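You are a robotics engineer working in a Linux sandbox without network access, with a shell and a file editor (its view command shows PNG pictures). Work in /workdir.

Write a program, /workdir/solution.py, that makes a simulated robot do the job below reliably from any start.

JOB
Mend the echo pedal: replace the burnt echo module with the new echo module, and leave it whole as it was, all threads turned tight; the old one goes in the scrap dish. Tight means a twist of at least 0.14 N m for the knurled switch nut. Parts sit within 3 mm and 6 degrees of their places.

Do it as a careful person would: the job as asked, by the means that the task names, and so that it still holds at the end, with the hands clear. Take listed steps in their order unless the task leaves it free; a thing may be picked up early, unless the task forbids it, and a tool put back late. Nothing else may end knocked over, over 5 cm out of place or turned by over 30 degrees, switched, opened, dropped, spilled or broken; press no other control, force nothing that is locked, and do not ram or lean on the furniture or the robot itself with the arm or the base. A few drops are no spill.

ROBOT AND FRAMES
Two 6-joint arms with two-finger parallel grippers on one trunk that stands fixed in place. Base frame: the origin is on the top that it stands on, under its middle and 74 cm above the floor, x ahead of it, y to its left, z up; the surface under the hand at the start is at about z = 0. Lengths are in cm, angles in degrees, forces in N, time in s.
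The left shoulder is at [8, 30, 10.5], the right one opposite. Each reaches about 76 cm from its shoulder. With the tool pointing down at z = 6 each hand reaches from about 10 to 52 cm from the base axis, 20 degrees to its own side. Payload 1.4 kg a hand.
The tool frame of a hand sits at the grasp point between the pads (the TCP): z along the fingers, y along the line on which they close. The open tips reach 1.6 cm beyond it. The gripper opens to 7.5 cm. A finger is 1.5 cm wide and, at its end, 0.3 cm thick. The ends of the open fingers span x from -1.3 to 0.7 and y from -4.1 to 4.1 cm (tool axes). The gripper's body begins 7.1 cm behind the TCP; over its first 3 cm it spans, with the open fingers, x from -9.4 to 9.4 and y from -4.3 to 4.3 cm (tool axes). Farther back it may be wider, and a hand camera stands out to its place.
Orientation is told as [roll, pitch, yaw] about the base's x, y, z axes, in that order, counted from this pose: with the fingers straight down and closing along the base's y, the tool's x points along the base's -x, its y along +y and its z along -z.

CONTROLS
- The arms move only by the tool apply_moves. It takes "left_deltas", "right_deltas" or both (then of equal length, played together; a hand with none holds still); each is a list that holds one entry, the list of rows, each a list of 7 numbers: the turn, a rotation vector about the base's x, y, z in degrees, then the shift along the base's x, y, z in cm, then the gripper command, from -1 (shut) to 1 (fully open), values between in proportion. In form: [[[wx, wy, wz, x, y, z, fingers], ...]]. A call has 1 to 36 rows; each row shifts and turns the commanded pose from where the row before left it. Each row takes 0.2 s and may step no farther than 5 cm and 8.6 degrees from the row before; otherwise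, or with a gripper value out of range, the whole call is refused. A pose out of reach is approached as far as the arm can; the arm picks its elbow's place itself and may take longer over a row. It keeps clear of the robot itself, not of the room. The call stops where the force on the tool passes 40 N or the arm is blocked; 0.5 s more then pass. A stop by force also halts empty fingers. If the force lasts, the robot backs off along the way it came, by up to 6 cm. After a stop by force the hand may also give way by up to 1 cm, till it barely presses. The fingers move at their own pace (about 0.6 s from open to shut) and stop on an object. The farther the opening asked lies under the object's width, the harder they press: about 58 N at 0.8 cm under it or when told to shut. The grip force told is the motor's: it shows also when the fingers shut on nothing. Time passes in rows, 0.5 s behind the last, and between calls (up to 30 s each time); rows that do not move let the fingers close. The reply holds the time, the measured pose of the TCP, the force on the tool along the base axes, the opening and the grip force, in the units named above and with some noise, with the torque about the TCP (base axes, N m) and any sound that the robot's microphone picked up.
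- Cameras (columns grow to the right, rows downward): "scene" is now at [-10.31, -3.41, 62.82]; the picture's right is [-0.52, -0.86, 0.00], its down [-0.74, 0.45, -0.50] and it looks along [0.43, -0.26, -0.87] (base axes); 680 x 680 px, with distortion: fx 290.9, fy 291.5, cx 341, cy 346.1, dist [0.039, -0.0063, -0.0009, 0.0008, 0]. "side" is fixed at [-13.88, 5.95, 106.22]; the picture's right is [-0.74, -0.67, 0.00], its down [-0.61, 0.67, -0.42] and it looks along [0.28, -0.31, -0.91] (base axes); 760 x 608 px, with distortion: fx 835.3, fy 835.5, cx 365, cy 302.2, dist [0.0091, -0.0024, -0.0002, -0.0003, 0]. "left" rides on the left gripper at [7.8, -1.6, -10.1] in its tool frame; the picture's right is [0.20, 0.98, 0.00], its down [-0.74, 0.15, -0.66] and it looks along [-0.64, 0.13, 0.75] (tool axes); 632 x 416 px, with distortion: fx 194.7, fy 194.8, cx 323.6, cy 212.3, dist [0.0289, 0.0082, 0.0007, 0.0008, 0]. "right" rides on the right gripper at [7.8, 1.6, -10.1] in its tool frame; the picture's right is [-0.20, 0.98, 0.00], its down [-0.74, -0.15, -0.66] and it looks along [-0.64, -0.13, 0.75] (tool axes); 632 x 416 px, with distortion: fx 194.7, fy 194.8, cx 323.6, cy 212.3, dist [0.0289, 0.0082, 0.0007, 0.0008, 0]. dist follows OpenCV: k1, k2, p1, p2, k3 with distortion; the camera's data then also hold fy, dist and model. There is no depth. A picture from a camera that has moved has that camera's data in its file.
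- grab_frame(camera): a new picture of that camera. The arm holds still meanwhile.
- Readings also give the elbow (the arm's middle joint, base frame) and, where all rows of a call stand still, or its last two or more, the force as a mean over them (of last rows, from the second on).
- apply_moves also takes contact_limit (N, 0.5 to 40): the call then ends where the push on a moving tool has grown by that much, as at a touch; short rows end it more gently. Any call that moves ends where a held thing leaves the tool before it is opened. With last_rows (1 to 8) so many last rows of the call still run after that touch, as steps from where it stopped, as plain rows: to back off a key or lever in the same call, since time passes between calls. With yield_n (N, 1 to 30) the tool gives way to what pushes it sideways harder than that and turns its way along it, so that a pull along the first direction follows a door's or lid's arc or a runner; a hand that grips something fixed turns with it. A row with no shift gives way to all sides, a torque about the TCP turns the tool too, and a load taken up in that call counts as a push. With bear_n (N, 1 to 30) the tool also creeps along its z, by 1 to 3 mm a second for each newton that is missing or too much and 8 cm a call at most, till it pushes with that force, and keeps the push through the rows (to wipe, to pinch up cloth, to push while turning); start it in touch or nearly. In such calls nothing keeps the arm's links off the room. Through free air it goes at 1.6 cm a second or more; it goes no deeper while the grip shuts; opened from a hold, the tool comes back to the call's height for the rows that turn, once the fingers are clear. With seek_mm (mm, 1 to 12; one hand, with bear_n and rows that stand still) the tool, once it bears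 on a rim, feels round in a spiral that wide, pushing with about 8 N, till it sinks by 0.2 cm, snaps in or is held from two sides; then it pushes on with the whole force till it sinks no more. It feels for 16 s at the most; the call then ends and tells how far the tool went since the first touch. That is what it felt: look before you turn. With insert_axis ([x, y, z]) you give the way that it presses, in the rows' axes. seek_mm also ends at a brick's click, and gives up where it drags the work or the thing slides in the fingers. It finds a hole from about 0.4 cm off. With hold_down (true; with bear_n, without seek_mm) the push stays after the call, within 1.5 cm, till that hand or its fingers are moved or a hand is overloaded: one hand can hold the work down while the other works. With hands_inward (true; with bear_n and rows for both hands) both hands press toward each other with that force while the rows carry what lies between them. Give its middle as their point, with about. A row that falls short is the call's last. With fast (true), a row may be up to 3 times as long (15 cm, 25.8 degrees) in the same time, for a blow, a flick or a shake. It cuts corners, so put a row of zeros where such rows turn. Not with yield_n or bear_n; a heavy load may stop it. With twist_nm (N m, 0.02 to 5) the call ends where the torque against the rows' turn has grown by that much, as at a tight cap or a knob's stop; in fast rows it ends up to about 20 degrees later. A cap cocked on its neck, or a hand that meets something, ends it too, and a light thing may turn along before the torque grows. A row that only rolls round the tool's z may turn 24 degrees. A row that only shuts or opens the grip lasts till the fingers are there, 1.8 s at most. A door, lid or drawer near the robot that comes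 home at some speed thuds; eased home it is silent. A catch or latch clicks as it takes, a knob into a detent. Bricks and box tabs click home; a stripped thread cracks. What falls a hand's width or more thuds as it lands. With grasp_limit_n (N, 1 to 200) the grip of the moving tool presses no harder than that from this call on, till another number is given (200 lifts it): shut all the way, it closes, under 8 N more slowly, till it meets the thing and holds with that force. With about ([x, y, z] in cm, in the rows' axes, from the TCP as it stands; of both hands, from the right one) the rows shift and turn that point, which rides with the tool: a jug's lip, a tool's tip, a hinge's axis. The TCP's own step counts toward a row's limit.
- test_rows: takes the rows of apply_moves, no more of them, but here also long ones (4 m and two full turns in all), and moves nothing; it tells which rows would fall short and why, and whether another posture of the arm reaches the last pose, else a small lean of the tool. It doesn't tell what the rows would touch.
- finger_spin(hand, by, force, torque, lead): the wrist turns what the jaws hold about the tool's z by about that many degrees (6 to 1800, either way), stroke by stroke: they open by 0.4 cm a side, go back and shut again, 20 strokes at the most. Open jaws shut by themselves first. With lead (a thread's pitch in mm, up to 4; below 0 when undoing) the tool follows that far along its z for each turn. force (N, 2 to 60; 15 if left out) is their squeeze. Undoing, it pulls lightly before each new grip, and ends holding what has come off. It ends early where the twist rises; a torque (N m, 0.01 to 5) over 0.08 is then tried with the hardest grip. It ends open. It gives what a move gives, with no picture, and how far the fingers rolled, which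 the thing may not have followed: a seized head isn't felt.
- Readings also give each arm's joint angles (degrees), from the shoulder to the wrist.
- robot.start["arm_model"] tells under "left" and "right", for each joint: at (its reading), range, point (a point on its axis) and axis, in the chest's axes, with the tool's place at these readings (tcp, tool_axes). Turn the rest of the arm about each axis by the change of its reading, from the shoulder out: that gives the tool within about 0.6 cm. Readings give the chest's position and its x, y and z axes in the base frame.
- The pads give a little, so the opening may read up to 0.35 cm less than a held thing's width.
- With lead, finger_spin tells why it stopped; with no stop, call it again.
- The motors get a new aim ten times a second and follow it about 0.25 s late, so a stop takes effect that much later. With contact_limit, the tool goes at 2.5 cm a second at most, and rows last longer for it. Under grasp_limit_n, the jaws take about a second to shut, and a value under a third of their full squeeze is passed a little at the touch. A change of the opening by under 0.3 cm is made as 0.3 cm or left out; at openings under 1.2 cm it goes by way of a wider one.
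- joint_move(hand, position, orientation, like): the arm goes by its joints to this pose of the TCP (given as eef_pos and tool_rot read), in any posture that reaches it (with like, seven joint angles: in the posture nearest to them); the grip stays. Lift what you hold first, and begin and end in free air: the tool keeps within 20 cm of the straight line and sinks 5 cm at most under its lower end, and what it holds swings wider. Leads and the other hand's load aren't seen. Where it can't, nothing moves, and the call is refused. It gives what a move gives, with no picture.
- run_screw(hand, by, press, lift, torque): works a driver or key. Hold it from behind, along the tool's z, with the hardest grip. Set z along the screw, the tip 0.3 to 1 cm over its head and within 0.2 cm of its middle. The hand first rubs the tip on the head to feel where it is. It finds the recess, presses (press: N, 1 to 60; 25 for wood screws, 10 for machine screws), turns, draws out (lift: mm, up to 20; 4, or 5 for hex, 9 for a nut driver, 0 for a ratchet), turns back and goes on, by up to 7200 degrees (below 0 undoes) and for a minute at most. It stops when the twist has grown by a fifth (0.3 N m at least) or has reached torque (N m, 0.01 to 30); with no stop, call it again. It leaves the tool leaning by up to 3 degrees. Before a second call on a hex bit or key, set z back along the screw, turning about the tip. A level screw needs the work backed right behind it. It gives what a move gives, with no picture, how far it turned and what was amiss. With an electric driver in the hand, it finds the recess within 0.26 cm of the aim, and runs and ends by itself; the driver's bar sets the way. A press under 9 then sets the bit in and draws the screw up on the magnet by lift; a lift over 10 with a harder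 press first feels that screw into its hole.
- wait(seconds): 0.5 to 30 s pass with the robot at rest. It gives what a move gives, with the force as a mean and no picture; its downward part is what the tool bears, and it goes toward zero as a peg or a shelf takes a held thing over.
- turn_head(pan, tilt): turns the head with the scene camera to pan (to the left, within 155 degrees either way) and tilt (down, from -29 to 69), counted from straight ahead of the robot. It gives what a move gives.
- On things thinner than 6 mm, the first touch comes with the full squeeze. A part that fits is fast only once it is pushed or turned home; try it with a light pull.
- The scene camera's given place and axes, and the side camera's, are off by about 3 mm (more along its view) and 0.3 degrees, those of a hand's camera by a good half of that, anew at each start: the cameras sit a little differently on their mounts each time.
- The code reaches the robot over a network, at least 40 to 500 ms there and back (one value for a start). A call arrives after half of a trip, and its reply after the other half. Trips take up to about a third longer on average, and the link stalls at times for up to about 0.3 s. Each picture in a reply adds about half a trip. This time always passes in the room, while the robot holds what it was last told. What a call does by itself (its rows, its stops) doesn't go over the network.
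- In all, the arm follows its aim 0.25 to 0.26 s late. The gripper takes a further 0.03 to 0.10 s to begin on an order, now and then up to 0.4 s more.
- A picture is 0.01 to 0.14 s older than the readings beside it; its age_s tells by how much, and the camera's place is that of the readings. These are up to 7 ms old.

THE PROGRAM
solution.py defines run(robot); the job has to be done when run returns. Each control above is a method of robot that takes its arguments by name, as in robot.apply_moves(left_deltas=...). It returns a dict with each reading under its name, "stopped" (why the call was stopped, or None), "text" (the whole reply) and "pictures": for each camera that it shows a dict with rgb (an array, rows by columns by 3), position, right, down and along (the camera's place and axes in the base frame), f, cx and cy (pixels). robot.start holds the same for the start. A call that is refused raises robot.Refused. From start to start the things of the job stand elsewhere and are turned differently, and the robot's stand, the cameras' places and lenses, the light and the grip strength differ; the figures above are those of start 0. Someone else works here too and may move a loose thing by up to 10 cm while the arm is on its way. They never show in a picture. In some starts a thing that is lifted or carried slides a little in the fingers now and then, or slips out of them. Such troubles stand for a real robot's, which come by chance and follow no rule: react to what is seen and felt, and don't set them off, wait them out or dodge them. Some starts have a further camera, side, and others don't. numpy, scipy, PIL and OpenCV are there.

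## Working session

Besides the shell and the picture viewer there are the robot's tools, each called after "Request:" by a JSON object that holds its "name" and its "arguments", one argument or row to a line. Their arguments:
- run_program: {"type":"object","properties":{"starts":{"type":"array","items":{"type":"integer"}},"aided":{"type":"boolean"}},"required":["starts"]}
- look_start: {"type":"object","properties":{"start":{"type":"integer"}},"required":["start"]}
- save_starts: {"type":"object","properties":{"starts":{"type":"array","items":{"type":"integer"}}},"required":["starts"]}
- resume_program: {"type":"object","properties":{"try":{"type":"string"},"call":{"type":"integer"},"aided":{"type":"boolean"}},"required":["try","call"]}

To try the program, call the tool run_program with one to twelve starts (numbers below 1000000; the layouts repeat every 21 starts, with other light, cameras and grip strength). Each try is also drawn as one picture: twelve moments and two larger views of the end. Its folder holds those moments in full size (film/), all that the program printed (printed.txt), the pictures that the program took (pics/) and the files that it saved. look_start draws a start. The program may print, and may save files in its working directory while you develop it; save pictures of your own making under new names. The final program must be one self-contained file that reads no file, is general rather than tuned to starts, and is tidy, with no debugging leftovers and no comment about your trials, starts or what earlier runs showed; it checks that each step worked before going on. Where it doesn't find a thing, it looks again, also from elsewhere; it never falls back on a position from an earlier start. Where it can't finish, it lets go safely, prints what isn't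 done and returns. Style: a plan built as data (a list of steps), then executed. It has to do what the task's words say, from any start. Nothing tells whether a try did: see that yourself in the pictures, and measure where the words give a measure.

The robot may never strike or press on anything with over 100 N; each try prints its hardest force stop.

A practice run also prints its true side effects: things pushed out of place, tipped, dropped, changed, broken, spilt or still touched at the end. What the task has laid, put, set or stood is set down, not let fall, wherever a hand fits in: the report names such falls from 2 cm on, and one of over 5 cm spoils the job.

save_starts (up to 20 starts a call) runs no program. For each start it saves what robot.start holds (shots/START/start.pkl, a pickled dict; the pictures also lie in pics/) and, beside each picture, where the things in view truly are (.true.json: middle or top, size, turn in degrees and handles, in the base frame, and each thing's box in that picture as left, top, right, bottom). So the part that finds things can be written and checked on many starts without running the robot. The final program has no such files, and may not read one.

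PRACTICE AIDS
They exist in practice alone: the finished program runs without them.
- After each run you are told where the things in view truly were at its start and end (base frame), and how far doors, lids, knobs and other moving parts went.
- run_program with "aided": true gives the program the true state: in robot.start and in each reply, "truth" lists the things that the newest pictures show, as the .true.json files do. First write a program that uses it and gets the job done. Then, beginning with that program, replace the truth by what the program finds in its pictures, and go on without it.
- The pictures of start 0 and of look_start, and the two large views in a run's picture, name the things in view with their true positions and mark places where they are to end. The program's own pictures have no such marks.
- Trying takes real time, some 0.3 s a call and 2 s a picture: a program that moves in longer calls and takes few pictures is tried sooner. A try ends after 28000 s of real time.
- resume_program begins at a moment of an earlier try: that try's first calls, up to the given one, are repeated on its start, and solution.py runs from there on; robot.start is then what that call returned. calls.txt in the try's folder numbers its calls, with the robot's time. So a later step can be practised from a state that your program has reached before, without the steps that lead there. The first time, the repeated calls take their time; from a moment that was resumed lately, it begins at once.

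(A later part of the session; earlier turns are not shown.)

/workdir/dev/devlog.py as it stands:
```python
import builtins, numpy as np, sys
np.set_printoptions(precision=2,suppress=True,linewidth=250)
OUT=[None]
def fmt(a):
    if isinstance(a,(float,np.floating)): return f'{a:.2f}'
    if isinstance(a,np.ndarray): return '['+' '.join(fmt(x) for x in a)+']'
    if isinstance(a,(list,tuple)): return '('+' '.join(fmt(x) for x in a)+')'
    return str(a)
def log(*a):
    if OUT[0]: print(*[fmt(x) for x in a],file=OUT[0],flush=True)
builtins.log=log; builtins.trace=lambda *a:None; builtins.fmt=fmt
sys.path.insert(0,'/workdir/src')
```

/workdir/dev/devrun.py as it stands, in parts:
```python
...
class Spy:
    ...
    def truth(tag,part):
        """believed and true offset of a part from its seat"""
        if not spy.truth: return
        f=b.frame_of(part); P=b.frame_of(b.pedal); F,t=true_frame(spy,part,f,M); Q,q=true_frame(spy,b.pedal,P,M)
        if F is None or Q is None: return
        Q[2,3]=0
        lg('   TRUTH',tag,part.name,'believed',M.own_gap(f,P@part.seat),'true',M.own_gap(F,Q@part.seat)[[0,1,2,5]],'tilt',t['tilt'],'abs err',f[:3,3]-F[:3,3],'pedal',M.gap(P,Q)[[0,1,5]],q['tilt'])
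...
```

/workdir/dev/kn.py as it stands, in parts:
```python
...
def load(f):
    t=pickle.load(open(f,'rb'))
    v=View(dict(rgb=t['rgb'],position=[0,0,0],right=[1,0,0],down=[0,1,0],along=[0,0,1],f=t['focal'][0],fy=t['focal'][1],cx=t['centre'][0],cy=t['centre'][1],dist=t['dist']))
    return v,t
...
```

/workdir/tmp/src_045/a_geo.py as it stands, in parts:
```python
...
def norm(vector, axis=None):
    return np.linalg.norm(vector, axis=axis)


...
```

```bash
cd /workdir; cat src/a_geo.py src/b_arm.py; cat dev/build.py dev/stub.sh dev/t_dry.py dev/st.py dev/sub.py
```

```text
import re
from contextlib import suppress

import cv2
import numpy as np
from scipy.spatial import ConvexHull
from scipy.spatial.transform import Rotation

# ---------------------------------------------------------------- poses (4 x 4, cm and degrees)

DOWN = np.diag([-1.0, 1.0, -1.0])
UP = np.array([0.0, 0.0, 1.0])


class Trouble(Exception):
    """A step did not work as meant."""


class NoWay(Trouble):
    """A hand cannot get through to where it should go."""


def norm(vector, axis=None):
    return np.linalg.norm(vector, axis=axis)


def unit(vector):
    return vector / np.maximum(np.linalg.norm(vector, axis=-1, keepdims=True), 1e-9)


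def dot(a, b):
    return np.sum(a * b, axis=-1)


def stack(*columns):
    return np.stack(np.broadcast_arrays(*columns), -1).astype(float)


def wrap(angle, period=360.0):
    return (angle + period / 2) % period - period / 2


def turn(vector):
    vector = np.asarray(vector, float)
    return Rotation.from_rotvec(vector.reshape(-1, 3), degrees=True).as_matrix().reshape(vector.shape + (3,))


def turn_of(matrix):
    return Rotation.from_matrix(matrix[:3, :3]).as_rotvec(degrees=True)


def pose(position=(0, 0, 0), rotation=np.eye(3)):
    out = np.zeros(np.broadcast_shapes(np.shape(position)[:-1], rotation.shape[:-2]) + (4, 4))
    out[..., :3, :3], out[..., :3, 3], out[..., 3, 3] = rotation, position, 1
    return out


def flat(x=0.0, y=0.0, z=0.0, yaw=0.0):
    return pose(stack(x, y, z), turn(stack(0, 0, yaw)))


def inv(frame):
    back = np.swapaxes(frame[..., :3, :3], -1, -2)
    return pose(-(back @ frame[..., :3, 3:])[..., 0], back)


def carry(frame, points):
    """Points of a frame in its parent's axes; a batch of frames gives a batch of point lists."""
    shift = frame[:3, 3] if frame.ndim == 2 else frame[..., None, :3, 3]
    return np.asarray(points, float) @ np.swapaxes(frame[..., :3, :3], -1, -2) + shift


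def yaw_of(frame):
    return np.degrees(np.arctan2(frame[..., 1, 0], frame[..., 0, 0]))


def tilt_of(frame):
    return np.degrees(np.arccos(np.clip(frame[..., 2, 2], -1, 1)))


def raised(frame, height):
    return flat(z=height) @ frame


def nudge(frame, step):
    """Shifts a frame by step[:3] and turns it about its origin by step[3:], in its parent's axes."""
    return pose(frame[:3, 3] + step[..., :3], turn(step[..., 3:]) @ frame[:3, :3])


def gap(goal, frame):
    """The step that nudges frame onto goal."""
    return np.r_[goal[:3, 3] - frame[:3, 3], turn_of(goal[:3, :3] @ frame[:3, :3].T)]


def own_gap(goal, frame):
    """The same step in the frame's own axes."""
    return gap(inv(frame) @ goal, np.eye(4))


def spread_of(*sigmas):
    return np.diag(np.square(sigmas))
from a_geo import *

# ---------------------------------------------------------------- the arms

TIP = 1.6
FINGER_BEADS = ([(x, 0.12, 1.35, 0.27) for x in (0.45, -0.3)] + [(x, 0.2, 0.65, 0.33) for x in (0.38, -0.3, -0.95)]
                + [(x, 0.28, -0.25, 0.45) for x in (0.28, -0.65, -1.6)]
                + [(x, 0.38, -1.4, 0.65) for x in (0.1, -1.2, -2.4)]
                + [(-0.5, 0.6, -3.0, 1.1), (-0.9, 1.2, -4.7, 1.5), (-3.3, 0.6, -4.0, 1.3), (-5.6, 0.6, -5.4, 1.3)])
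BODY_BEADS = ([(x, y, -7.6, 1.7) for x in (-7.8, -5.5, -3.2, -1.0) for y in (-2.7, 0, 2.7)]
              + [(-4.4, 0, z, 3.1) for z in (-10.5, -13.5, -16.5)])
CAMERA_BEADS = [(7.8, -10.1, 2.0), (4.8, -11.2, 1.2), (2.0, -12.0, 1.2)]
LINK_BEADS = [("motor", "cross", 2, 3.5), ("wrist", "cross", 2, 4.0), ("elbow", "wrist", 6, 4.2),
              ("elbow", "shoulder", 4, 4.6)]
SLIM_BEADS = 22
HULL_TRIM = np.repeat([0.15, -0.45, 0.5, -0.45, 0.6, -0.4], [SLIM_BEADS, 6, 5, 15, 4, 10])
MAST_BEADS = [(0, 0, 2.4, 6.2)] + [(3.1 - 0.35 * z, 0, z, 2.7) for z in range(7, 40, 3)]
JOINT_STIFFNESS = np.array([80.0, 80.0, 80.0, 10.0, 10.0, 10.0])


class Linkage:
    """Closed-form postures of one arm, with the link lengths of the robot's own model."""

    def __init__(self, model, chest):
        used = [0, 1, 3, 4, 5, 6]
        points = carry(chest, np.array(model["point"])[used])
        axes = unit(np.array(model["axis"])[used] @ chest[:3, :3].T)
        tool = chest @ pose(model["tcp"], Rotation.from_matrix(np.array(model["tool_axes"]).T).as_matrix())
        cross = points[5] + axes[5] * dot(points[4] - points[5], axes[5])
        self.base = np.r_[points[0, :2], points[1, 2]]
        self.outward = np.sign(self.base[1])
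        self.stand = np.array(MAST_BEADS + [(self.base[0] + 0.4, side * self.base[1] + y, 3.0, 4.0)
                                            for side in (1, -1) for y in (-7.6, -3.8, 0, 3.8, 7.6)])
        self.lead = norm(points[1, :2] - points[0, :2])
        self.upper, self.fore, self.drop = norm(np.diff([*points[1:4], cross], axis=0), 1)
        self.cross = carry(inv(tool), cross)
        at = np.array(model["at"])[used]
        self.zero = np.zeros(6)
        self.zero[1:4] = at[1:4] - self.posture(tool)["q"][1:4]
        self.range = np.array(model["range"])[used]
        self.range[[0, 4]] -= np.array([np.mean(self.range[0]), 90.0])[:, None]

    def posture(self, tools):
        """Joint angles, joint places and the reach left over (cm) for tool poses of any batch shape."""
        x, z = tools[..., :3, 0], tools[..., :3, 2]
        cross = tools[..., :3, :3] @ self.cross + tools[..., :3, 3]
        out = unit((cross - self.base) * [1, 1, 0])
        side = np.cross(UP, out)
        down = unit(z - side * dot(z, side)[..., None])
        ahead = np.cross(down, side)
        shoulder, wrist = self.base + self.lead * out, cross - self.drop * down
        span = norm(wrist - shoulder, -1)
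        a, b = self.upper, self.fore
        lean = np.arctan2(dot(wrist - shoulder, out), (wrist - shoulder)[..., 2])
        lean = lean - np.arccos(np.clip((a * a + span ** 2 - b * b) / (2 * a * span), -1, 1))
        bend = np.arccos(np.clip((span ** 2 - a * a - b * b) / (2 * a * b), -1, 1))
        pitch = np.arctan2(dot(down, out), down[..., 2]) % (2 * np.pi) - lean - bend
        roll = np.arctan2(dot(np.cross(-ahead, x), z), dot(-ahead, x))
        q = np.degrees(np.stack([np.arctan2(out[..., 1], out[..., 0]), lean, bend, pitch,
                                 np.arcsin(np.clip(dot(z, side), -1, 1)), roll], -1)) + self.zero
        elbow = shoulder + a * (np.sin(lean)[..., None] * out + np.cos(lean)[..., None] * UP)
        hinges = [(self.base, UP), (shoulder, side), (elbow, side), (wrist, side), (cross, ahead), (cross, z)]
        return dict(q=q, shoulder=shoulder, elbow=elbow, wrist=wrist, cross=cross, motor=cross + 6.3 * ahead,
                    hinges=hinges, spare=a + b - span)

    def bend(self, tools, angles):
        """Where the tool goes when each joint turns by its angle."""
        for (point, axis), angle in reversed(list(zip(self.posture(tools)["hinges"], angles))):
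            tools = pose(point, turn(axis * angle)) @ pose(-point) @ tools
        return tools

    def angles_to(self, goal, tool):
        """The turns of the joints that bend one pose into another."""
        return self.posture(goal)["q"] - self.posture(tool)["q"]

    def jacobian(self, tool):
        """Tool step (as for nudge) per degree of each joint."""
        return np.column_stack([np.r_[np.radians(np.cross(axis, tool[:3, 3] - point)), axis]
                                for point, axis in self.posture(tool)["hinges"]])

    def lead_for(self, tools, force):
        """Where the command has to lie for the soft joints to press the tool down with a force."""
        levers = [np.cross(axis, tools[..., :3, 3] - point)[..., 2:] for point, axis in self.posture(tools)["hinges"]]
        return self.bend(tools, [np.degrees(-force * lever / 100 / k) for lever, k in zip(levers, JOINT_STIFFNESS)])

    def beads(self, tools, width):
        """The arm as spheres (x, y, z, radius), from the fingertips on."""
        joints = self.posture(tools)
        fingers = np.array([(x, sign * y, z, r) for x, y, z, r in FINGER_BEADS for sign in (1, -1)])
        fingers = fingers + np.multiply.outer(width / 2, np.sign(fingers) * [0, 1, 0, 0])
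        camera = [(x, -0.205 * x * self.outward, z, r) for x, z, r in CAMERA_BEADS]
        beads = [placed(tools, fingers), placed(tools, np.array(BODY_BEADS + camera))]
        for a, b, count, radius in LINK_BEADS:
            share = np.linspace(0, 1, count, endpoint=False)[:, None]
            places = joints[a][..., None, :] * (1 - share) + joints[b][..., None, :] * share
            beads.append(stack(*np.moveaxis(places, -1, 0), radius))
        return np.concatenate(beads, -2)

    def hull(self, tools, width):
        """The spheres by which the robot keeps its commands clear of itself."""
        return self.beads(tools, width) + np.outer(HULL_TRIM, [0, 0, 0, 1])

    def freedom(self, tools):
        """How far (about degrees) the arm is from the end of a joint or of its reach, and from the robot's body."""
        joints, hull = self.posture(tools), self.hull(tools, 3.0)
        ends = np.minimum(joints["q"] - self.range[:, 0], self.range[:, 1] - joints["q"])
        shoulder, upper = joints["shoulder"], joints["elbow"] - joints["shoulder"]
        own = [(shoulder, 5.3), (0.35 * shoulder + 0.65 * self.base - 4.3 * UP, 5.3)]
        own += [(shoulder + share * upper, 4.4) for share in (0.2, 0.4, 0.6)]
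        own = np.stack([stack(*np.moveaxis(place, -1, 0), radius) for place, radius in own], -2)
        body = np.minimum(bead_gap(hull[..., 20:-10, :], own), bead_gap(hull[..., :-4, :], self.stand))
        return np.minimum(np.minimum(ends.min(-1), 6 * joints["spare"] - 3), 6 * body)

    def coordinates(self, tool):
        """Place, lean and spin of the tool; blending these never turns the wrist through its stop."""
        axis = np.cross(-UP, tool[:3, 2])
        lean = unit(axis) * np.degrees(np.arctan2(norm(axis), -tool[2, 2]))
        heading = self.posture(tool)["q"][0]
        spin = heading + wrap(yaw_of(turn(-lean) @ tool[:3, :3] @ DOWN) - heading)
        return np.r_[tool[:3, 3], lean[:2], spin]


def tool_at(coordinates):
    x, y, z, a, b, spin = np.moveaxis(np.asarray(coordinates, float), -1, 0)
    return pose(stack(x, y, z), turn(stack(a, b, 0)) @ turn(stack(0, 0, spin)) @ DOWN)


def placed(frames, beads):
    return stack(*np.moveaxis(carry(frames, beads[..., :3]), -1, 0), beads[..., 3])


def bead_gap(a, b):
    """The least gap between two sets of spheres."""
    a, b = a.astype(np.float32), b.astype(np.float32)
    square = (dot(a[..., :3], a[..., :3])[..., :, None] + dot(b[..., :3], b[..., :3])[..., None, :]
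              - 2 * a[..., :3] @ np.swapaxes(b[..., :3], -1, -2))
    return (np.sqrt(np.maximum(square, 0)) - a[..., :, None, 3] - b[..., None, :, 3]).min((-1, -2))
"""Joins src/*.py into one self-contained file."""
import glob, re, sys
HEAD = '''"""Mends the echo pedal: takes it apart, swaps the echo module and puts it together again.

The things are found by fitting their edges in the pictures. The same fits tell the errors of the arms' joints,
so that a hand is led by what its camera sees. PLAN, at the end, lists the steps; each one checks its result.
"""
'''
parts = []
for path in sorted(glob.glob('/workdir/src/[a-z]_*.py')):
    lines = [l for l in open(path).read().split('\n') if not l.rstrip().endswith('# dev') and not re.match(r'from [a-z]_\w+ import \*', l)]
    parts.append('\n'.join(lines).strip('\n'))
text = HEAD + '\n\n\n'.join(parts) + '\n'
for n, l in enumerate(text.split('\n'), 1):
    if len(l) > 120: print('long', n, len(l), l.strip()[:60])
    if re.search(r'\b(log|trace|truth|save)\(', l) and 'np.log' not in l: print('dev left', n, l)
compile(text, 'solution.py', 'exec')
open(sys.argv[1] if len(sys.argv) > 1 else '/workdir/solution.py', 'w').write(text)
print(len(text.split('\n')), 'lines')
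#!/bin/bash
# stub.sh [resume-state] [extra args]
cat > /workdir/solution.py <<F
import sys; sys.path.insert(0,'/workdir/dev')
import devrun
import i_run as M
def run(robot): devrun.play(robot,M,None,${1:-None}${2:+,$2})
F
cd /workdir; python -c "import solution"
"""Kinematic dry run of the plan from a saved post-calibration state, with vision and contact faked."""
import sys,pickle,os,time,builtins; sys.path[:0]=['/workdir/dev','/workdir/src']
os.environ['OMP_NUM_THREADS']=os.environ['OPENBLAS_NUM_THREADS']='1'
import devrun, numpy as np, i_run as M, f_bench, e_rig, h_job
from i_run import *
T=pickle.load(open('/workdir/tmp/truth.pkl','rb'))
class R:
    class Refused(Exception): pass
    def __init__(s,start): s.start=start; s.job=None; s.contact={}; s.width={}; s.cmd={}; s.strokes=0; s.rows=0
    def reply(s,stopped=None):
        r=dict(stopped=stopped,text='heard pop snap',t=s.rows*0.2)
        for h in s.job.rig.hands:
            c=s.cmd[h.side]; k=s.contact.get(h.side)
            if k is not None and c[2,3]>k[2,3]+0.05: s.contact[h.side]=k=None
            p=c if k is None else k
            if stopped: s.cmd[h.side]=p
            r[h.side+'_eef_pos']=p[:3,3]; r[h.side+'_tool_rot']=Rotation.from_matrix(p[:3,:3]@DOWN).as_euler('xyz',degrees=True)
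            r[h.side+'_width']=s.width[h.side]; r[h.side+'_force']=[0,0,25]; r[h.side+'_moment']=[0,0,0.5 if s.strokes>3 else 0.1]
        return r
    def apply_moves(s,twist_nm=None,**k):
        for h in('left','right'):
            for row in k.get(h+'_deltas',[[]])[0]:
                assert norm(row[:3])<=8.6 and norm(row[3:6])<=5,row
                s.cmd[h]=nudge(s.cmd[h],np.r_[row[3:6],row[:3]]); s.rows+=1
                w=(row[6]+1)*3.75
                if w>0.01 or not s.held.get(h): s.width[h]=w; s.held[h]=False
        if twist_nm:
            s.strokes+=1
            if s.strokes>3: return s.reply('torque')
        return s.reply()
Job.glance=lambda self:None
def dry(run,n,seed=0):
    f=f'/workdir/runs/{run.replace("_","_start")}/state{n}.pkl'; st=pickle.load(open(f,'rb')); r=R(st['start']); r.held={}
    d=f'/workdir/tmp/dry/{run}'; os.makedirs(d,exist_ok=True); os.chdir(d)
    import g_plan; g_plan.CHANCE.bit_generator.state=np.random.default_rng(seed).bit_generator.state
    job,k=devrun.setup(r,M,f); r.job=job; b=job.bench
    for h,dd in zip(job.rig.hands,st['hands']):
        h.__dict__.update(dd); h.sent=h.command=h.read; r.cmd[h.side]=h.read; r.width[h.side]=h.width
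    b.belief.mean,b.belief.cov=st['mean'],st['cov']
    e_rig.Belief.drift=lambda *a:None
    last={}
    tt=T[int(run.split('_')[1])%21]; tt=[x[0] if isinstance(x,list) else x for x in (tt.values() if isinstance(tt,dict) else tt)]
    m=[x for x in tt if x['name']=='new echo module'][0]; last['new module']=flat(*m['centre'][:2],0.4,m['yaw'])
    def sinit(s,rig,name,picture=None): s.hand=next((h for h in rig.hands if h.side==name),None)
    Sight.__init__=sinit
    Bench.see=lambda *a:True; Bench.askew=lambda *a:0.0; Bench.stays_down=lambda *a:True; Bench.spot_on_seat=lambda *a:False
    def gauge(s,sight,part,*a): s.reseat(part,True,0.0); return True
    Bench.gauge=gauge
    if not hasattr(Bench,'lose0'): Bench.lose0=Bench.lose
    def lose(s,t):
        if s.frame_of(t) is not None: last[t.name]=s.frame_of(t)
        s.lose0(t)
    Bench.lose=lose; Bench.spot=lambda s,sight,t: s.put(t,last[t.name])
    def touch(h,depth):
        if depth==0: depth=job.off_seat(h.part)[2]-(0.6 if h.part.name=='nut' else 0.1)
        h.shift((0,0,-depth),3); r.contact[h.side]=h.read; h.shift((0,0,-0.6),2); return True
    Hand.touch_down=touch
    def shut(s,hand,part,span): r.held[hand.side]=True; r.width[hand.side]=span-0.12; hand.grip(0.0)
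    Job.shut=shut
    out=[]; t0=time.process_time()
    for k,step in list(enumerate(M.PLAN))[3:]:
        builtins.save(k); builtins.log('==',*[x for a in step[1] for x in a])
        if not M.carry_out(job,step[1]): out.append(f'GAVE UP {step[0]}'); break
    txt=open('out.txt').read().split('\n')
    print(run,'cpu',round(time.process_time()-t0),'calls',job.rig.robot.n,out,flush=True)
    cur=''
    for l in txt:
        if ' == ' in l: cur=l.split('==')[1]
        if 'TROUBLE' in l: print('    ',cur,'|',l[:120],flush=True)
STATES={0:('038_0',27),1:('038_1',19),2:('039_23',19),3:('038_3',27),4:('039_25',20),5:('038_5',27),6:('039_27',19),7:('038_7',22),8:('039_29',19),9:('038_9',19),10:('039_10',27),11:('039_11',20),12:('039_12',19),13:('041_13',21),14:('041_14',22),15:('041_15',22),16:('041_16',22),17:('041_17',29),18:('041_18',21),19:('041_19',24),20:('041_20',21)}
if __name__=='__main__':
    import contextlib,io
    for a in sys.argv[1:]: dry(*STATES[int(a)],int(os.environ.get('SEED',0)))
"""load a saved state into a Job without a robot"""
import sys,pickle,builtins; sys.path[:0]=['/workdir/dev','/workdir/src']
import devlog, devrun, numpy as np, os
from devlog import fmt
import i_run as M
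from i_run import *
class R:
    class Refused(Exception): pass
def job_at(run,n):
    f=f'/workdir/runs/{run.replace("_","_start")}/state{n}.pkl'; st=pickle.load(open(f,'rb')); r=R(); r.start=st['start']
    os.makedirs('/workdir/tmp/w',exist_ok=True); os.chdir('/workdir/tmp/w')
    job,k=devrun.setup(r,M,f); os.chdir('/workdir')
    for h,d in zip(job.rig.hands,st['hands']): h.__dict__.update(d)
    job.bench.belief.mean,job.bench.belief.cov=st['mean'],st['cov']
    builtins.log=lambda *a: print(*[fmt(x) for x in a])
    builtins.trace=lambda *a:None
    return job
def sub(path, old, new):
    path='/workdir/src/'+path if '/' not in path else path
    s=open(path).read(); assert s.count(old)==1,(path,s.count(old),old); open(path,'w').write(s.replace(old,new))
def between(path, a, b, new):
    path='/workdir/src/'+path if '/' not in path else path
    s=open(path).read(); assert s.count(a)==1,(path,s.count(a),a); i=s.index(a); j=s.index(b,i+1) if b else len(s); open(path,'w').write(s[:i]+new+s[j:])
```

```bash
cd /workdir; ls shots/10 shots/10/pics; ls runs | tail -30; cat dev/devrun.py; cat dev/w.sh dev/sum.sh
```

```text
shots/10:
pics
start.pkl

shots/10/pics:
000_left.json
000_left.png
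000_left.true.json
000_right.json
000_right.png
000_right.true.json
000_scene.json
000_scene.png
000_scene.true.json
000_side.json
000_side.png
000_side.true.json
043_start17
043_start40
043_start42
043_start43
043_start46
043_start48
043_start52
043_start53
044_start13
044_start14
044_start17
044_start40
044_start42
044_start43
044_start46
044_start48
045_start105
045_start107
045_start108
045_start110
045_start112
045_start113
045_start114
045_start115
045_start116
045_start117
046_start105
046_start107
046_start115
046_start116
"""Development wrapper: logs, traces, truth, state saving."""
import sys, pickle, time, traceback, builtins, os, glob
sys.path.insert(0,'/workdir/dev')
import devlog
from devlog import log, fmt
import numpy as np, cv2
class Spy:
    def __init__(s,robot,start=None,n=0):
        s.r=robot; s.start=start or robot.start; s.Refused=robot.Refused; s.n=n; s.truth={}; s.t=0; s.job=None; s.note(robot.start); s.fresh=[]
    def note(s,r):
        s.fresh=r.get('truth',[])
        for t in s.fresh:
            o=s.truth.get(t['name'])
            if o and t['name'] in('blue tour t-shirt','echo pedal leaflet','patch lead tray','scrap dish','spares dish') and 'centre' in t:
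                o=[x for x in o if 'centre' in x]
                if o and np.abs(np.array(t['centre'])-o[0]['centre']).max()>0.25: log('   MOVED',t['name'],o[0]['centre'],t['centre'])
        for n in {t['name'] for t in s.fresh}: s.truth[n]=[t for t in s.fresh if t['name']==n]
    def __getattr__(s,name):
        def call(**k):
            s.n+=1; r=getattr(s.r,name)(**k); s.t=r.get('t',s.t); s.note(r)
            ex=[l[:300] for l in r['text'].split('\n') if l and not l.startswith(('t:','left_','right_','chest','head pan','right joints','left joints','stops so far'))]
            if ex and name!='grab_frame': log('   !!',name,ex)
            return r
        return call
NAMES={'pedal':'echo pedal base','cover':'echo pedal cover','nut':'knurled switch nut','new module':'new echo module','burnt module':'burnt echo module'}
def true_frame(spy,thing,near,M):
    c=[t for t in spy.truth.get(NAMES.get(thing.name,'pedal knob'),[])]
    if not c: return None,None
    t=min(c,key=lambda t:np.linalg.norm(np.array(t['centre'])-near[:3,3]))
    return M.flat(*t['centre'][:2],t['centre'][2]-t['size'][2]/2,t['yaw']),t
def setup(robot,M,resume=None):
    out=open('out.txt','w'); st=pickle.load(open(resume,'rb')) if resume else None
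    spy=Spy(robot,st and st['start'],st['n'] if st else 0)
    def lg(*a): print(spy.n,*[fmt(x) for x in a],file=out,flush=True)
    devlog.OUT[0]=out; builtins.log=lg; globals()['log']=lg
    job=M.Job(spy); spy.job=job; b=job.bench; os.makedirs('tr',exist_ok=True)
    def trace(sight,thing,fit,bl):
        p,d,w=M.visible_edges(thing.shape,fit.frame,bl)
        pickle.dump(dict(rgb=sight.view.rgb,px=sight.view.project(M.carry(fit.frame,p)),frame=fit.frame,bl=bl,name=thing.name,focal=sight.view.focal,centre=sight.view.centre,dist=sight.view.dist,shape=thing.shape,match=fit.match),open(f'tr/{spy.n:04d}_{thing.name.replace(" ","")}.pkl','wb'))
    builtins.trace=trace
    def truth(tag,part):
        """believed and true offset of a part from its seat"""
        if not spy.truth: return
        f=b.frame_of(part); P=b.frame_of(b.pedal); F,t=true_frame(spy,part,f,M); Q,q=true_frame(spy,b.pedal,P,M)
        if F is None or Q is None: return
        Q[2,3]=0
        lg('   TRUTH',tag,part.name,'believed',M.own_gap(f,P@part.seat),'true',M.own_gap(F,Q@part.seat)[[0,1,2,5]],'tilt',t['tilt'],'abs err',f[:3,3]-F[:3,3],'pedal',M.gap(P,Q)[[0,1,5]],q['tilt'])
    builtins.truth=truth
    things=[b.pedal,b.leaflet,b.spares,b.scrap,*b.parts.values()]
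    HK=('read','command','sent','opening','width','mount','mounts','duty')
    if st:
        b.belief.mean,b.belief.cov=st['mean'],st['cov']; b.wood,cl=st['maps']; b.clutter=cl if isinstance(cl,list) else [(M.distances(M.distances(cl>0)>d),t) for d,t in M.CLUTTER_HEIGHTS]
        for h,d in zip(job.rig.hands,st['hands']): h.__dict__.update(d); h.note(robot.start); h.sent=d.get('sent',h.command)
        for t,d in zip(things,st['things']):
            t.__dict__.update(d)
            if t.hand is not None: t.hand=job.rig.hands[t.hand]; t.hand.part=t
        b.attended=b.parts.get(st['attended']); b.pedal.assemble(); job.__dict__.update(st.get('extra',{}))
    def save(k):
        lg('STATE',spy.n,'step',k,'t',spy.t)
        pickle.dump(dict(start=spy.start,n=spy.n,k=k,mean=b.belief.mean,cov=b.belief.cov,maps=(b.wood,b.clutter),hands=[{k:h.__dict__[k] for k in HK} for h in job.rig.hands],
            things=[{**{k:v for k,v in t.__dict__.items() if k in('frame','seated','lift','heading','fitted')},'hand':t.hand and job.rig.hands.index(t.hand)} for t in things],attended=b.attended and b.attended.name,
            extra={k:v for k,v in job.__dict__.items() if isinstance(v,(int,float,bool,set))}),open(f'state{spy.n}.pkl','wb'))
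    builtins.save=save
    return job,(st['k'] if st else 0)
def play(robot,M,plan=None,resume=None,upto=None,k0=None):
    job,k=setup(robot,M,resume); k0=k if k0 is None else k0
    for k,step in list(enumerate(plan or M.PLAN))[k0:upto]:
        save(k); log('==',*[x for a in step[1] for x in a])
        try:
            if not M.carry_out(job,step[1]): print('GAVE UP',k,step); save(k); return job
        except Exception as e:
            log(traceback.format_exc()); print('CRASH',k,step,repr(e)); return job
    save(k+1); print('done',job.rig.robot.t); return job
#!/bin/bash
# w.sh RUN_START from to [exclude] [width]
f=/workdir/runs/${1%_*}_start${1#*_}/out.txt
awk -v a=$2 -v b=$3 '$1>=a && $1<=b' $f | grep -v -E " (${4:-route|STATE|mount|settled}) " | sed 's/abs err.*//; s/\(measure .*\]\) \[.*/\1/' | cut -c1-${5:-170}
#!/bin/bash
# sum.sh RUN : troubles and short rows per start
for d in /workdir/runs/$1_start*; do echo "## ${d##*/} short rows: $(grep -c 'out of reach' $d/out.txt)"; grep -E "TROUBLE|Traceback|left the tool" $d/out.txt | cut -c1-${2:-140} | head -${3:-8}; done
```

View /workdir/shots/10/pics/000_scene.png

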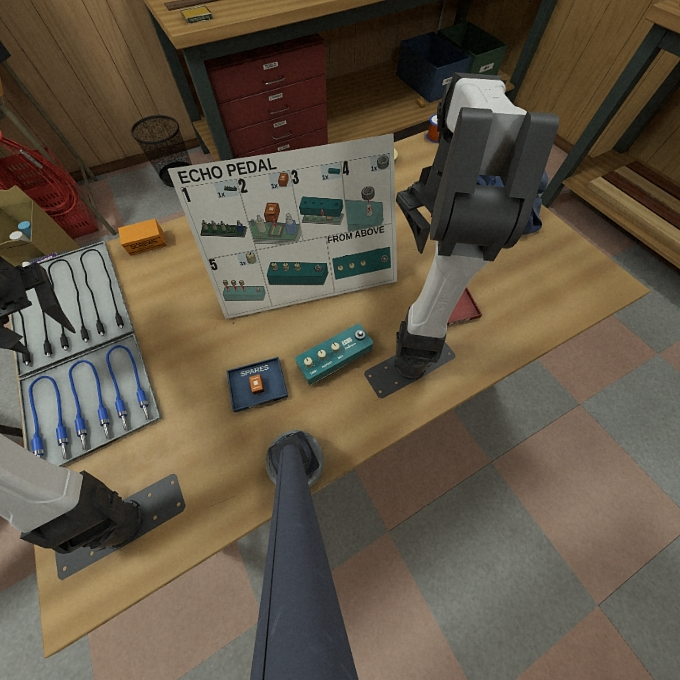

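```bash
cd /workdir; dev/sum.sh 046; python - <<'E'
import pickle,numpy as np
T=pickle.load(open('tmp/truth.pkl','rb'))
for k in range(21):
    tt=T[k]; tt=[x[0] if isinstance(x,list) else x for x in (tt.values() if isinstance(tt,dict) else tt)]
    n=[x for x in tt if x['name']=='knurled switch nut'][0]; p=[x for x in tt if x['name']=='echo pedal cover'][0]
    c=np.array(n['centre'][:2]); print(k,np.round(p['centre'][:2],1),round(p['yaw']),'nut',c.round(1),'dist',min(np.linalg.norm(c-[8,30]),np.linalg.norm(c-[8,-30])).round(1))
E
grep -n "best" runs/046_start115/out.txt | head -40
```

```text
## 046_start105 short rows: 3
75 TROUBLE pull_off the knob 3 does not come off
92 TROUBLE pull_off the left hand was stopped in row 11 (left hand): the arm was blocked (hand on something outside); the commanded pose is 
## 046_start107 short rows: 1
773 TROUBLE plug_in the knob 1 does not stand right on its seat
## 046_start115 short rows: 2
52 TROUBLE pull_off the left hand was stopped in row 9 (left hand): the force on the tool passed its limit at 41 N (the readings are from af
648 TROUBLE fit the cover does not stand right on its seat
707 TROUBLE fit the nut is not where it was
1086 TROUBLE screw_on the right hand did not get to its goal
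1090 TROUBLE screw_on no way to bring both hands to the pedal
1093 TROUBLE screw_on no way to bring both hands to the pedal
1096 TROUBLE screw_on no way to bring both hands to the pedal
1099 TROUBLE screw_on no way to bring both hands to the pedal
## 046_start116 short rows: 3
364    !! apply_moves (stopped in row 11 (right hand): the held thing left the tool; the commanded pose is now the measured one)
364 TROUBLE unscrew the right hand was stopped in row 11 (right hand): the held thing left the tool; the commanded pose is now the measured 
392    !! apply_moves (stopped in row 11 (left hand): the held thing left the tool; the commanded pose is now the measured one)
392 TROUBLE unscrew the left hand was stopped in row 11 (left hand): the held thing left the tool; the commanded pose is now the measured on
423 TROUBLE unscrew the right hand was stopped in row 7 (left hand): the force on the tool passed its limit at 40 N (the readings are from a
923 TROUBLE plug_in the knob 1 is not where it was
0 [ 23.1 -24.9] -75 nut [ 24.7 -31. ] dist 16.7
1 [ 13.1 -10.9] -133 nut [  8.8 -15.4] dist 14.6
2 [19.8 11.9] -31 nut [25.2  8.7] dist 27.4
3 [ 23.1 -16.6] -70 nut [ 25.2 -22.6] dist 18.7
4 [ 23.4 -19.7] -61 nut [ 26.4 -25.3] dist 19.0
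5 [ 23.9 -15.9] -112 nut [ 21.5 -21.7] dist 15.8
6 [23.1  2.2] -120 nut [20.  -3.3] dist 29.3
7 [13.7 13.1] -94 nut [13.3  6.8] dist 23.8
8 [24.3 -7.6] -77 nut [ 25.8 -13.8] dist 24.1
9 [16.4 13.5] -88 nut [16.6  7.2] dist 24.4
10 [ 15.5 -16.6] -88 nut [ 15.7 -22.9] dist 10.5
11 [17.2 10.7] -65 nut [19.9  5. ] dist 27.7
12 [ 20.5 -10.8] -134 nut [ 16.1 -15.3] dist 16.8
13 [14.9 -8.5] -108 nut [ 13.  -14.5] dist 16.3
14 [ 21.3 -21.4] -77 nut [ 22.7 -27.5] dist 14.9
15 [ 20.9 -11.6] -64 nut [ 23.7 -17.3] dist 20.2
16 [21.7 16. ] -122 nut [18.4 10.7] dist 21.9
17 [ 15.2 -11.1] -129 nut [ 11.2 -16. ] dist 14.4
18 [13.6 -9.2] -136 nut [  9.  -13.6] dist 16.4
19 [23.9 11. ] -80 nut [24.9  4.7] dist 30.4
20 [ 18.6 -21.1] -58 nut [ 21.9 -26.5] dist 14.3
68:38 best right [56.68 7.58 -3.63 1.28 -24.59 -28.59 113.17] 7.74
81:54 best right [24.18 12.49 -3.76 1.35 -8.68 -28.99 56.33] 7.93
122:99 best left [-96.40 21.74 1.24 0.89 -22.10 14.85 106.33] 6.91
164:149 best left [122.30 21.56 -1.30 0.90 0.87 33.34 66.07] 5.52
201:195 best right [-28.17 79.04 -7.10 0.87 -13.84 -25.04 95.09] 9.23
447:466 best left [0.00 -48.18 -15.82 -0.95] 5.53
475:501 best right [65.21 -16.83 -2.67 1.46 -11.71 -29.79 83.80] 11.18
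521:543 best right [-180.00 6.62 0.00] 1.25
566:582 best right [-0.30 -0.84 93.10] 0.30
586:597 best left [-67.87 -15.91 -1.16] 0.85
636:650 best right [178.85 2.78 -1.61] 0.82
692:697 best right [88.81 2.95 0.00] 0.89
708:710 best right [-171.39 5.91 0.00] 1.90
751:749 best right [-14.75 60.47 -6.93 1.12 -18.03 -30.19 76.88] 12.68
1094:1090 best right [-21.94 70.40 -7.10 -1.11 -16.93 -19.76 -85.13] 102.17
1095:1090 best right [-17.00 60.71 -7.10 -0.68 -13.98 -22.76 123.50] 101.37
1100:1093 best right [-17.67 61.59 -7.10 -1.25 -15.10 -34.33 -18.47] 102.82
1101:1093 best right [-16.93 60.79 -7.04 -1.36 10.02 -9.98 115.81] 101.75
1106:1096 best right [-28.65 81.31 -7.10 0.95 -29.87 -18.08 138.74] 103.19
1107:1096 best right [-27.96 80.69 -6.81 -1.73 -4.40 -25.74 126.48] 103.22
1112:1099 best right [-20.08 66.84 -5.16 1.26 -16.55 -32.43 -85.04] 104.11
1113:1099 best right [-24.48 75.92 -4.71 -1.57 3.98 -19.93 114.11] 103.75
1118:1102 best right [-24.85 75.03 -6.49 1.76 -21.79 -32.73 -74.06] 104.36
1119:1102 best right [-17.12 60.71 -7.10 0.04 -14.05 -22.23 -83.09] 103.53
1124:1105 best right [-27.86 82.60 -6.97 -1.01 7.84 -16.50 120.29] 103.31
1125:1105 best right [-28.80 81.33 -7.10 1.31 -28.26 -18.28 139.84] 104.02
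```

```bash
cd /workdir; ls runs/046_start116 | head -30; cat dev/ped.py; for r in 041 043 044 046; do python dev/ped.py $r; done 2>&1 | cut -c1-200 | head -60
```

```text
calls.txt
film
film.png
out.txt
pics
printed.txt
solution.py
state0.pkl
state10.pkl
state1034.pkl
state1080.pkl
state1083.pkl
state121.pkl
state170.pkl
state19.pkl
state30.pkl
state443.pkl
state478.pkl
state526.pkl
state580.pkl
state627.pkl
state75.pkl
state912.pkl
state982.pkl
tr
"""true pedal pose per saved state: prints believed pedal pose at each step"""
import sys,glob,pickle,re,numpy as np
for run in sorted(glob.glob(f'/workdir/runs/{sys.argv[1]}_*')):
    fs=sorted(glob.glob(run+'/state*.pkl'),key=lambda f:int(re.search(r'state(\d+)',f)[1]))
    out=[];last=None
    for f in fs:
        st=pickle.load(open(f,'rb')); p=st['mean'][26:29]
        if st['k']<3: continue
        if last is not None:
            d=p-last
            if np.hypot(*d[:2])>0.7 or abs(d[2])>3: out.append(f"step{st['k']-1}@{ln}-{st['n']}: {d.round(1)}")
        last=p; ln=st['n']
    print(run[-11:],'; '.join(out))
041_start13 step9@148-299: [ 0.5 -0.3  4.9]
041_start14 
041_start15 
041_start16 step11@292-312: [ 0.6 -0.6  7.4]; step13@321-348: [-0.2  0.1 -5.3]; step15@365-420: [ 0.2 -0.4  5. ]
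041_start17 
041_start18 step9@144-335: [-0.  -0.3  3. ]
041_start19 step11@324-346: [ 0.7 -0.3  4.5]
041_start20 
041_start50 step16@460-540: [ -3.4 -11.5 107.3]
043_start13 
043_start14 
043_start17 
043_start40 
043_start42 
043_start43 
043_start46 
043_start48 
043_start52 
043_start53 
044_start13 step6@160-390: [-0.3  0.  -3. ]; step11@566-859: [-1.  -0.3  5.9]
044_start14 step6@168-373: [0.9 0.1 5.2]
044_start17 
044_start40 
044_start42 
044_start43 step5@120-162: [ 0.2 -0.5 -3.7]
044_start46 step6@174-341: [1.  0.4 6.1]
044_start48 
46_start105 step11@565-810: [-0.1 -0.1  4.9]
46_start107 
46_start115 step6@195-466: [-0.3 -0.2 -4.4]
46_start116 step6@170-443: [ 2.5  1.5 26.9]
```

```bash
cd /workdir; cat runs/041_start50/printed.txt | tail -5; grep -E "TROUBLE|==" runs/041_start50/out.txt | tail -25 | cut -c1-200; dev/w.sh 046_116 170 445 "route|STATE|mount|settled|measure|gauge|TRUTH|shut|ease|touch" 200 | head -70
```

```text
put_aside: no room to set the nut down
screw_on: the right hand did not get to its goal
screw_on: the right hand did not get to its goal
put_aside: no room to set the nut down
GAVE UP 17 ('screw_on', 'nut', 0.9)
14 == calibrate right
21 == pull_off knob 3
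46 == park knob 3
60 == pull_off knob 2
87 == park knob 2
100 == pull_off knob 1
129 == park knob 1
143 == unscrew nut
281 == park nut
296 == lift_off cover
317 == park cover
327 == pull_off burnt module
351 == discard burnt module
368 == plug_in new module 0.25
420 == fit cover 0.30
460 == screw_on nut 0.90
513 TROUBLE screw_on the nut does not go onto its seat
518 TROUBLE screw_on the pedal is not where it was
525 TROUBLE put_aside the right hand was stopped in row 2 (right hand): the force on the tool passed its limit at 44 N (the readings are from after the stop); the commanded pose is now the measured on
528 TROUBLE screw_on the pedal is not where it was
533 TROUBLE screw_on the right hand did not get to its goal
534 TROUBLE put_aside no room to set the nut down
536 TROUBLE screw_on the right hand did not get to its goal
539 TROUBLE screw_on the right hand did not get to its goal
540 TROUBLE put_aside no room to set the nut down
170 leaflet 0.94 218.00 0.75 [43.60 27.47 0.18]
170 spot spares dish ()
170 spot scrap dish ((0.94 169.90 [14.35 -5.36 -0.53]))
170 == unscrew nut park nut
170 best right [28.93 122.91 -7.10 0.87 -23.91 -18.14 95.48] 5.83
182 holding left [-0.33 -1.14 20.88] [-0.04 0.05 -0.18 0.14 -0.10 0.11]
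191 stroke 0.00 None [0.21 -0.07 0.24 -3.01 -1.47 -0.45] [5.80 9.10 3.60] [-0.09 0.33 -0.14] 1.96 back [0.01 -0.00]
199 stroke 0.02 None [0.16 0.19 0.32 -3.45 -1.67 -1.05] [1.20 -1.40 -1.00] [0.08 0.16 -0.09] 2.03 back [-0.24 -0.05]
207 stroke 0.10 None [0.36 0.23 0.24 -3.20 -2.02 -0.42] [5.20 8.20 2.50] [0.09 0.45 -0.13] 2.07 back [-0.33 -0.08]
216 stroke 0.13 None [0.37 0.29 0.27 -2.77 -2.01 -0.43] [0.80 -4.90 -1.30] [0.22 0.24 -0.08] 1.94 back [-0.40 -0.15]
225 stroke 0.15 None [0.35 0.24 0.17 -3.51 -2.06 -0.38] [-0.30 -5.80 -0.70] [0.00 0.08 -0.14] 2.01 back [-0.40 -0.24]
235 stroke 0.20 None [0.25 0.39 0.23 -2.26 -1.71 -0.23] [2.10 -0.30 0.50] [0.11 0.10 -0.14] 2.07 back [-0.40 -0.30]
244 stroke 0.22 None [0.32 0.37 0.26 -2.42 -1.94 -0.62] [4.80 8.30 3.10] [-0.09 0.18 -0.14] 1.94 back [-0.40 -0.26]
254 stroke 0.23 None [0.32 0.40 0.16 -2.54 -1.93 -0.38] [4.00 6.40 4.00] [-0.08 0.36 -0.12] 1.96 back [-0.40 -0.26]
262 stroke 0.27 None [0.29 0.29 0.30 -2.91 -2.21 -0.42] [1.50 -0.50 -0.10] [0.09 0.18 -0.09] 2.05 back [-0.40 -0.24]
271 stroke 0.27 None [0.56 0.24 0.28 -2.79 -1.98 -0.83] [7.60 9.60 3.80] [0.06 0.53 -0.08] 2.07 back [-0.40 -0.18]
280 stroke 0.39 None [0.32 0.49 0.29 -2.53 -1.88 -0.34] [5.70 9.20 2.70] [0.08 0.52 -0.11] 1.94 back [-0.40 -0.34]
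290 stroke 0.39 None [0.31 0.30 0.23 -3.20 -2.33 -0.46] [1.00 -2.60 -0.50] [0.12 0.22 -0.13] 1.96 back [-0.40 -0.29]
299 stroke 0.42 None [0.38 0.30 0.18 -2.74 -1.86 -0.58] [5.40 7.50 2.30] [-0.08 0.33 -0.08] 2.03 back [-0.40 -0.27]
308 stroke 0.52 None [0.34 0.20 0.33 -3.21 -2.01 -0.31] [-1.00 -8.40 -2.40] [0.14 0.26 -0.14] 2.07 back [-0.40 -0.24]
317 stroke 0.56 None [0.35 0.37 0.33 -3.12 -1.66 -0.71] [1.00 -2.40 1.00] [0.24 0.22 -0.10] 1.94 back [-0.40 -0.20]
325 stroke 0.58 None [0.29 0.21 0.17 -2.77 -2.06 -0.80] [4.80 8.10 2.40] [-0.09 0.28 -0.10] 1.96 back [-0.40 -0.16]
333 stroke 0.61 None [0.27 0.21 0.25 -3.14 -1.68 -0.49] [2.90 -3.20 0.40] [0.05 0.43 -0.03] 2.05 back [-0.40 -0.12]
341 stroke 0.67 None [0.27 0.04 0.18 -4.01 -2.89 -0.35] [4.00 5.80 1.10] [-0.02 0.05 -0.12] 2.05 back [-0.40 0.01]
349 stroke 0.69 None [1.56 0.40 0.44 -1.94 -4.41 -4.67] [7.20 3.00 2.10] [0.13 0.41 -0.63] 1.98 back [-0.40 0.09]
350 lift test 1.12
351 pedal lift 1.12 0.77 [6.39 1.45 1.36]
364    !! apply_moves (stopped in row 11 (right hand): the held thing left the tool; the commanded pose is now the measured one)
364 TROUBLE unscrew the right hand was stopped in row 11 (right hand): the held thing left the tool; the commanded pose is now the measured one
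368 leaflet 0.95 158.00 0.54 [43.72 27.50 0.13]
368 spot spares dish ((0.97 114.00 [21.98 41.24 -0.50]) (0.89 109.00 [20.51 40.01 0.17]))
368 spot scrap dish ((0.94 169.90 [14.33 -5.34 -0.47]))
368 best left [-64.69 79.38 -7.01 -1.11 34.07 12.28 166.31] 11.00
382 holding right [0.10 1.13 21.19] [0.08 -0.43 -0.55 -0.66 -0.44 -0.08]
392    !! apply_moves (stopped in row 11 (left hand): the held thing left the tool; the commanded pose is now the measured one)
392 TROUBLE unscrew the left hand was stopped in row 11 (left hand): the held thing left the tool; the commanded pose is now the measured one
396 leaflet 0.87 158.00 0.54 [44.02 28.05 -0.11]
396 spot spares dish ()
396 spot scrap dish ((0.89 104.90 [14.28 -5.34 -0.18]) (0.70 97.00 [15.08 -6.44 -0.02]))
396 best right [5.43 98.01 -4.96 0.43 19.47 -8.91 -106.62] 11.33
399 leftover right 5.00 [-0.29 1.68 0.68 -0.68 3.13 -0.46]
411 holding left [-0.30 0.76 23.00] [-0.13 -0.12 0.09 -0.66 0.45 0.30]
412 leftover right 5.00 [1.76 0.33 -0.20 -1.97 3.37 -0.21]
421 stroke 0.59 None [-0.26 -0.44 0.19 -0.73 2.22 -0.55] [-2.40 -5.60 -1.10] [0.04 -0.02 -0.09] 2.07 back [-0.01 -0.01]
422    !! apply_moves (right hand out of reach, approached as far as the arm can: row 6 (row 6: joint 4 at its end (1 is at the shoulder); short by 0.5 cm and 0.0 degrees))
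422 lift test 0.36
423    !! apply_moves (stopped in row 7 (left hand): the force on the tool passed its limit at 40 N (the readings are from after the stop); the commanded pose is now the measured one)
423 TROUBLE unscrew the right hand was stopped in row 7 (left hand): the force on the tool passed its limit at 40 N (the readings are from after the stop); the commanded pose is now the measured one
424 lift test 1.99
425 pedal lift 1.99 0.90 [6.39 -0.58 0.00]
426    !! apply_moves (right hand out of reach, approached as far as the arm can: row 1 (row 1: joint 4 at its end (1 is at the shoulder); short by 0.5 cm and 0.0 degrees))
428 leaflet 0.90 172.00 0.59 [43.59 27.47 0.19]
428 spot spares dish ()
428 spot scrap dish ((0.96 169.90 [14.39 -5.37 -0.58]))
428 place nut [29.40 -0.74] -132.52 1.49 1498
438 set down nut [0.11 -0.03 -0.36 0.05 -0.33 -0.05]
443 leaflet 0.95 272.00 0.94 [43.61 27.52 0.12]
443 spot spares dish ((0.97 105.10 [21.87 41.15 -0.34]))
443 spot scrap dish ((0.94 169.90 [14.40 -5.40 -0.64]))
443 == lift_off cover park cover
443 best left [5.87 66.85 -18.08 -0.73] 4.20
```

```bash
cd /workdir; grep -H -E "has been moved|not where it was|MOVED" runs/0{3[5-9],4}*/out.txt | sed 's/runs\///; s/\/out.txt//' | cut -c1-150 | head -70
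```

```text
036_start3:338 TROUBLE pull_off the pedal is not where it was
038_start5:600 TROUBLE fit the cover is not where it was
038_start7:762 TROUBLE plug_in the knob 2 is not where it was
038_start9:773 TROUBLE plug_in the knob 2 is not where it was
039_start23:478 TROUBLE screw_on the pedal is not where it was
041_start15:389 TROUBLE fit the cover has been moved
041_start15:392 TROUBLE fit the cover has been moved
041_start16:464 TROUBLE screw_on the nut is not where it was
041_start16:524 TROUBLE screw_on the nut is not where it was
041_start16:553 TROUBLE screw_on the nut is not where it was
041_start16:582 TROUBLE screw_on the nut is not where it was
041_start17:648 TROUBLE fit the cover is not where it was
041_start17:1029 TROUBLE plug_in the knob 1 is not where it was
041_start20:150 TROUBLE pull_off the pedal is not where it was
041_start50:518 TROUBLE screw_on the pedal is not where it was
041_start50:528 TROUBLE screw_on the pedal is not where it was
042_start19:770 TROUBLE plug_in the knob 1 is not where it was
042_start50:482 TROUBLE fit the cover is not where it was
043_start13:    if o and np.abs(np.r_[t['centre'],t['size']]-np.r_[o[0]['centre'],o[0]['size']]).max()>0.25: log('   MOVED',t['name'],o[0]['centre'],t
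043_start14:    if o and np.abs(np.r_[t['centre'],t['size']]-np.r_[o[0]['centre'],o[0]['size']]).max()>0.25: log('   MOVED',t['name'],o[0]['centre'],t
043_start17:    if o and np.abs(np.r_[t['centre'],t['size']]-np.r_[o[0]['centre'],o[0]['size']]).max()>0.25: log('   MOVED',t['name'],o[0]['centre'],t
043_start40:    if o and np.abs(np.r_[t['centre'],t['size']]-np.r_[o[0]['centre'],o[0]['size']]).max()>0.25: log('   MOVED',t['name'],o[0]['centre'],t
043_start42:    if o and np.abs(np.r_[t['centre'],t['size']]-np.r_[o[0]['centre'],o[0]['size']]).max()>0.25: log('   MOVED',t['name'],o[0]['centre'],t
043_start43:    if o and np.abs(np.r_[t['centre'],t['size']]-np.r_[o[0]['centre'],o[0]['size']]).max()>0.25: log('   MOVED',t['name'],o[0]['centre'],t
043_start46:    if o and np.abs(np.r_[t['centre'],t['size']]-np.r_[o[0]['centre'],o[0]['size']]).max()>0.25: log('   MOVED',t['name'],o[0]['centre'],t
043_start48:    if o and np.abs(np.r_[t['centre'],t['size']]-np.r_[o[0]['centre'],o[0]['size']]).max()>0.25: log('   MOVED',t['name'],o[0]['centre'],t
043_start52:    if o and np.abs(np.r_[t['centre'],t['size']]-np.r_[o[0]['centre'],o[0]['size']]).max()>0.25: log('   MOVED',t['name'],o[0]['centre'],t
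043_start53:    if o and np.abs(np.r_[t['centre'],t['size']]-np.r_[o[0]['centre'],o[0]['size']]).max()>0.25: log('   MOVED',t['name'],o[0]['centre'],t
044_start14:740 TROUBLE plug_in the knob 1 is not where it was
044_start40:410 TROUBLE plug_in the new module has been moved
044_start42:402 TROUBLE plug_in the new module has been moved
044_start42:735 TROUBLE plug_in the knob 1 is not where it was
044_start46:362    MOVED echo pedal leaflet (43.70 -11.00 13.30) (44.00 -9.20 13.30)
044_start46:727 TROUBLE plug_in the knob 1 is not where it was
046_start105:395    MOVED echo pedal leaflet (42.20 -13.10 13.30) (41.80 -11.40 13.30)
046_start115:707 TROUBLE fit the nut is not where it was
046_start116:923 TROUBLE plug_in the knob 1 is not where it was
```

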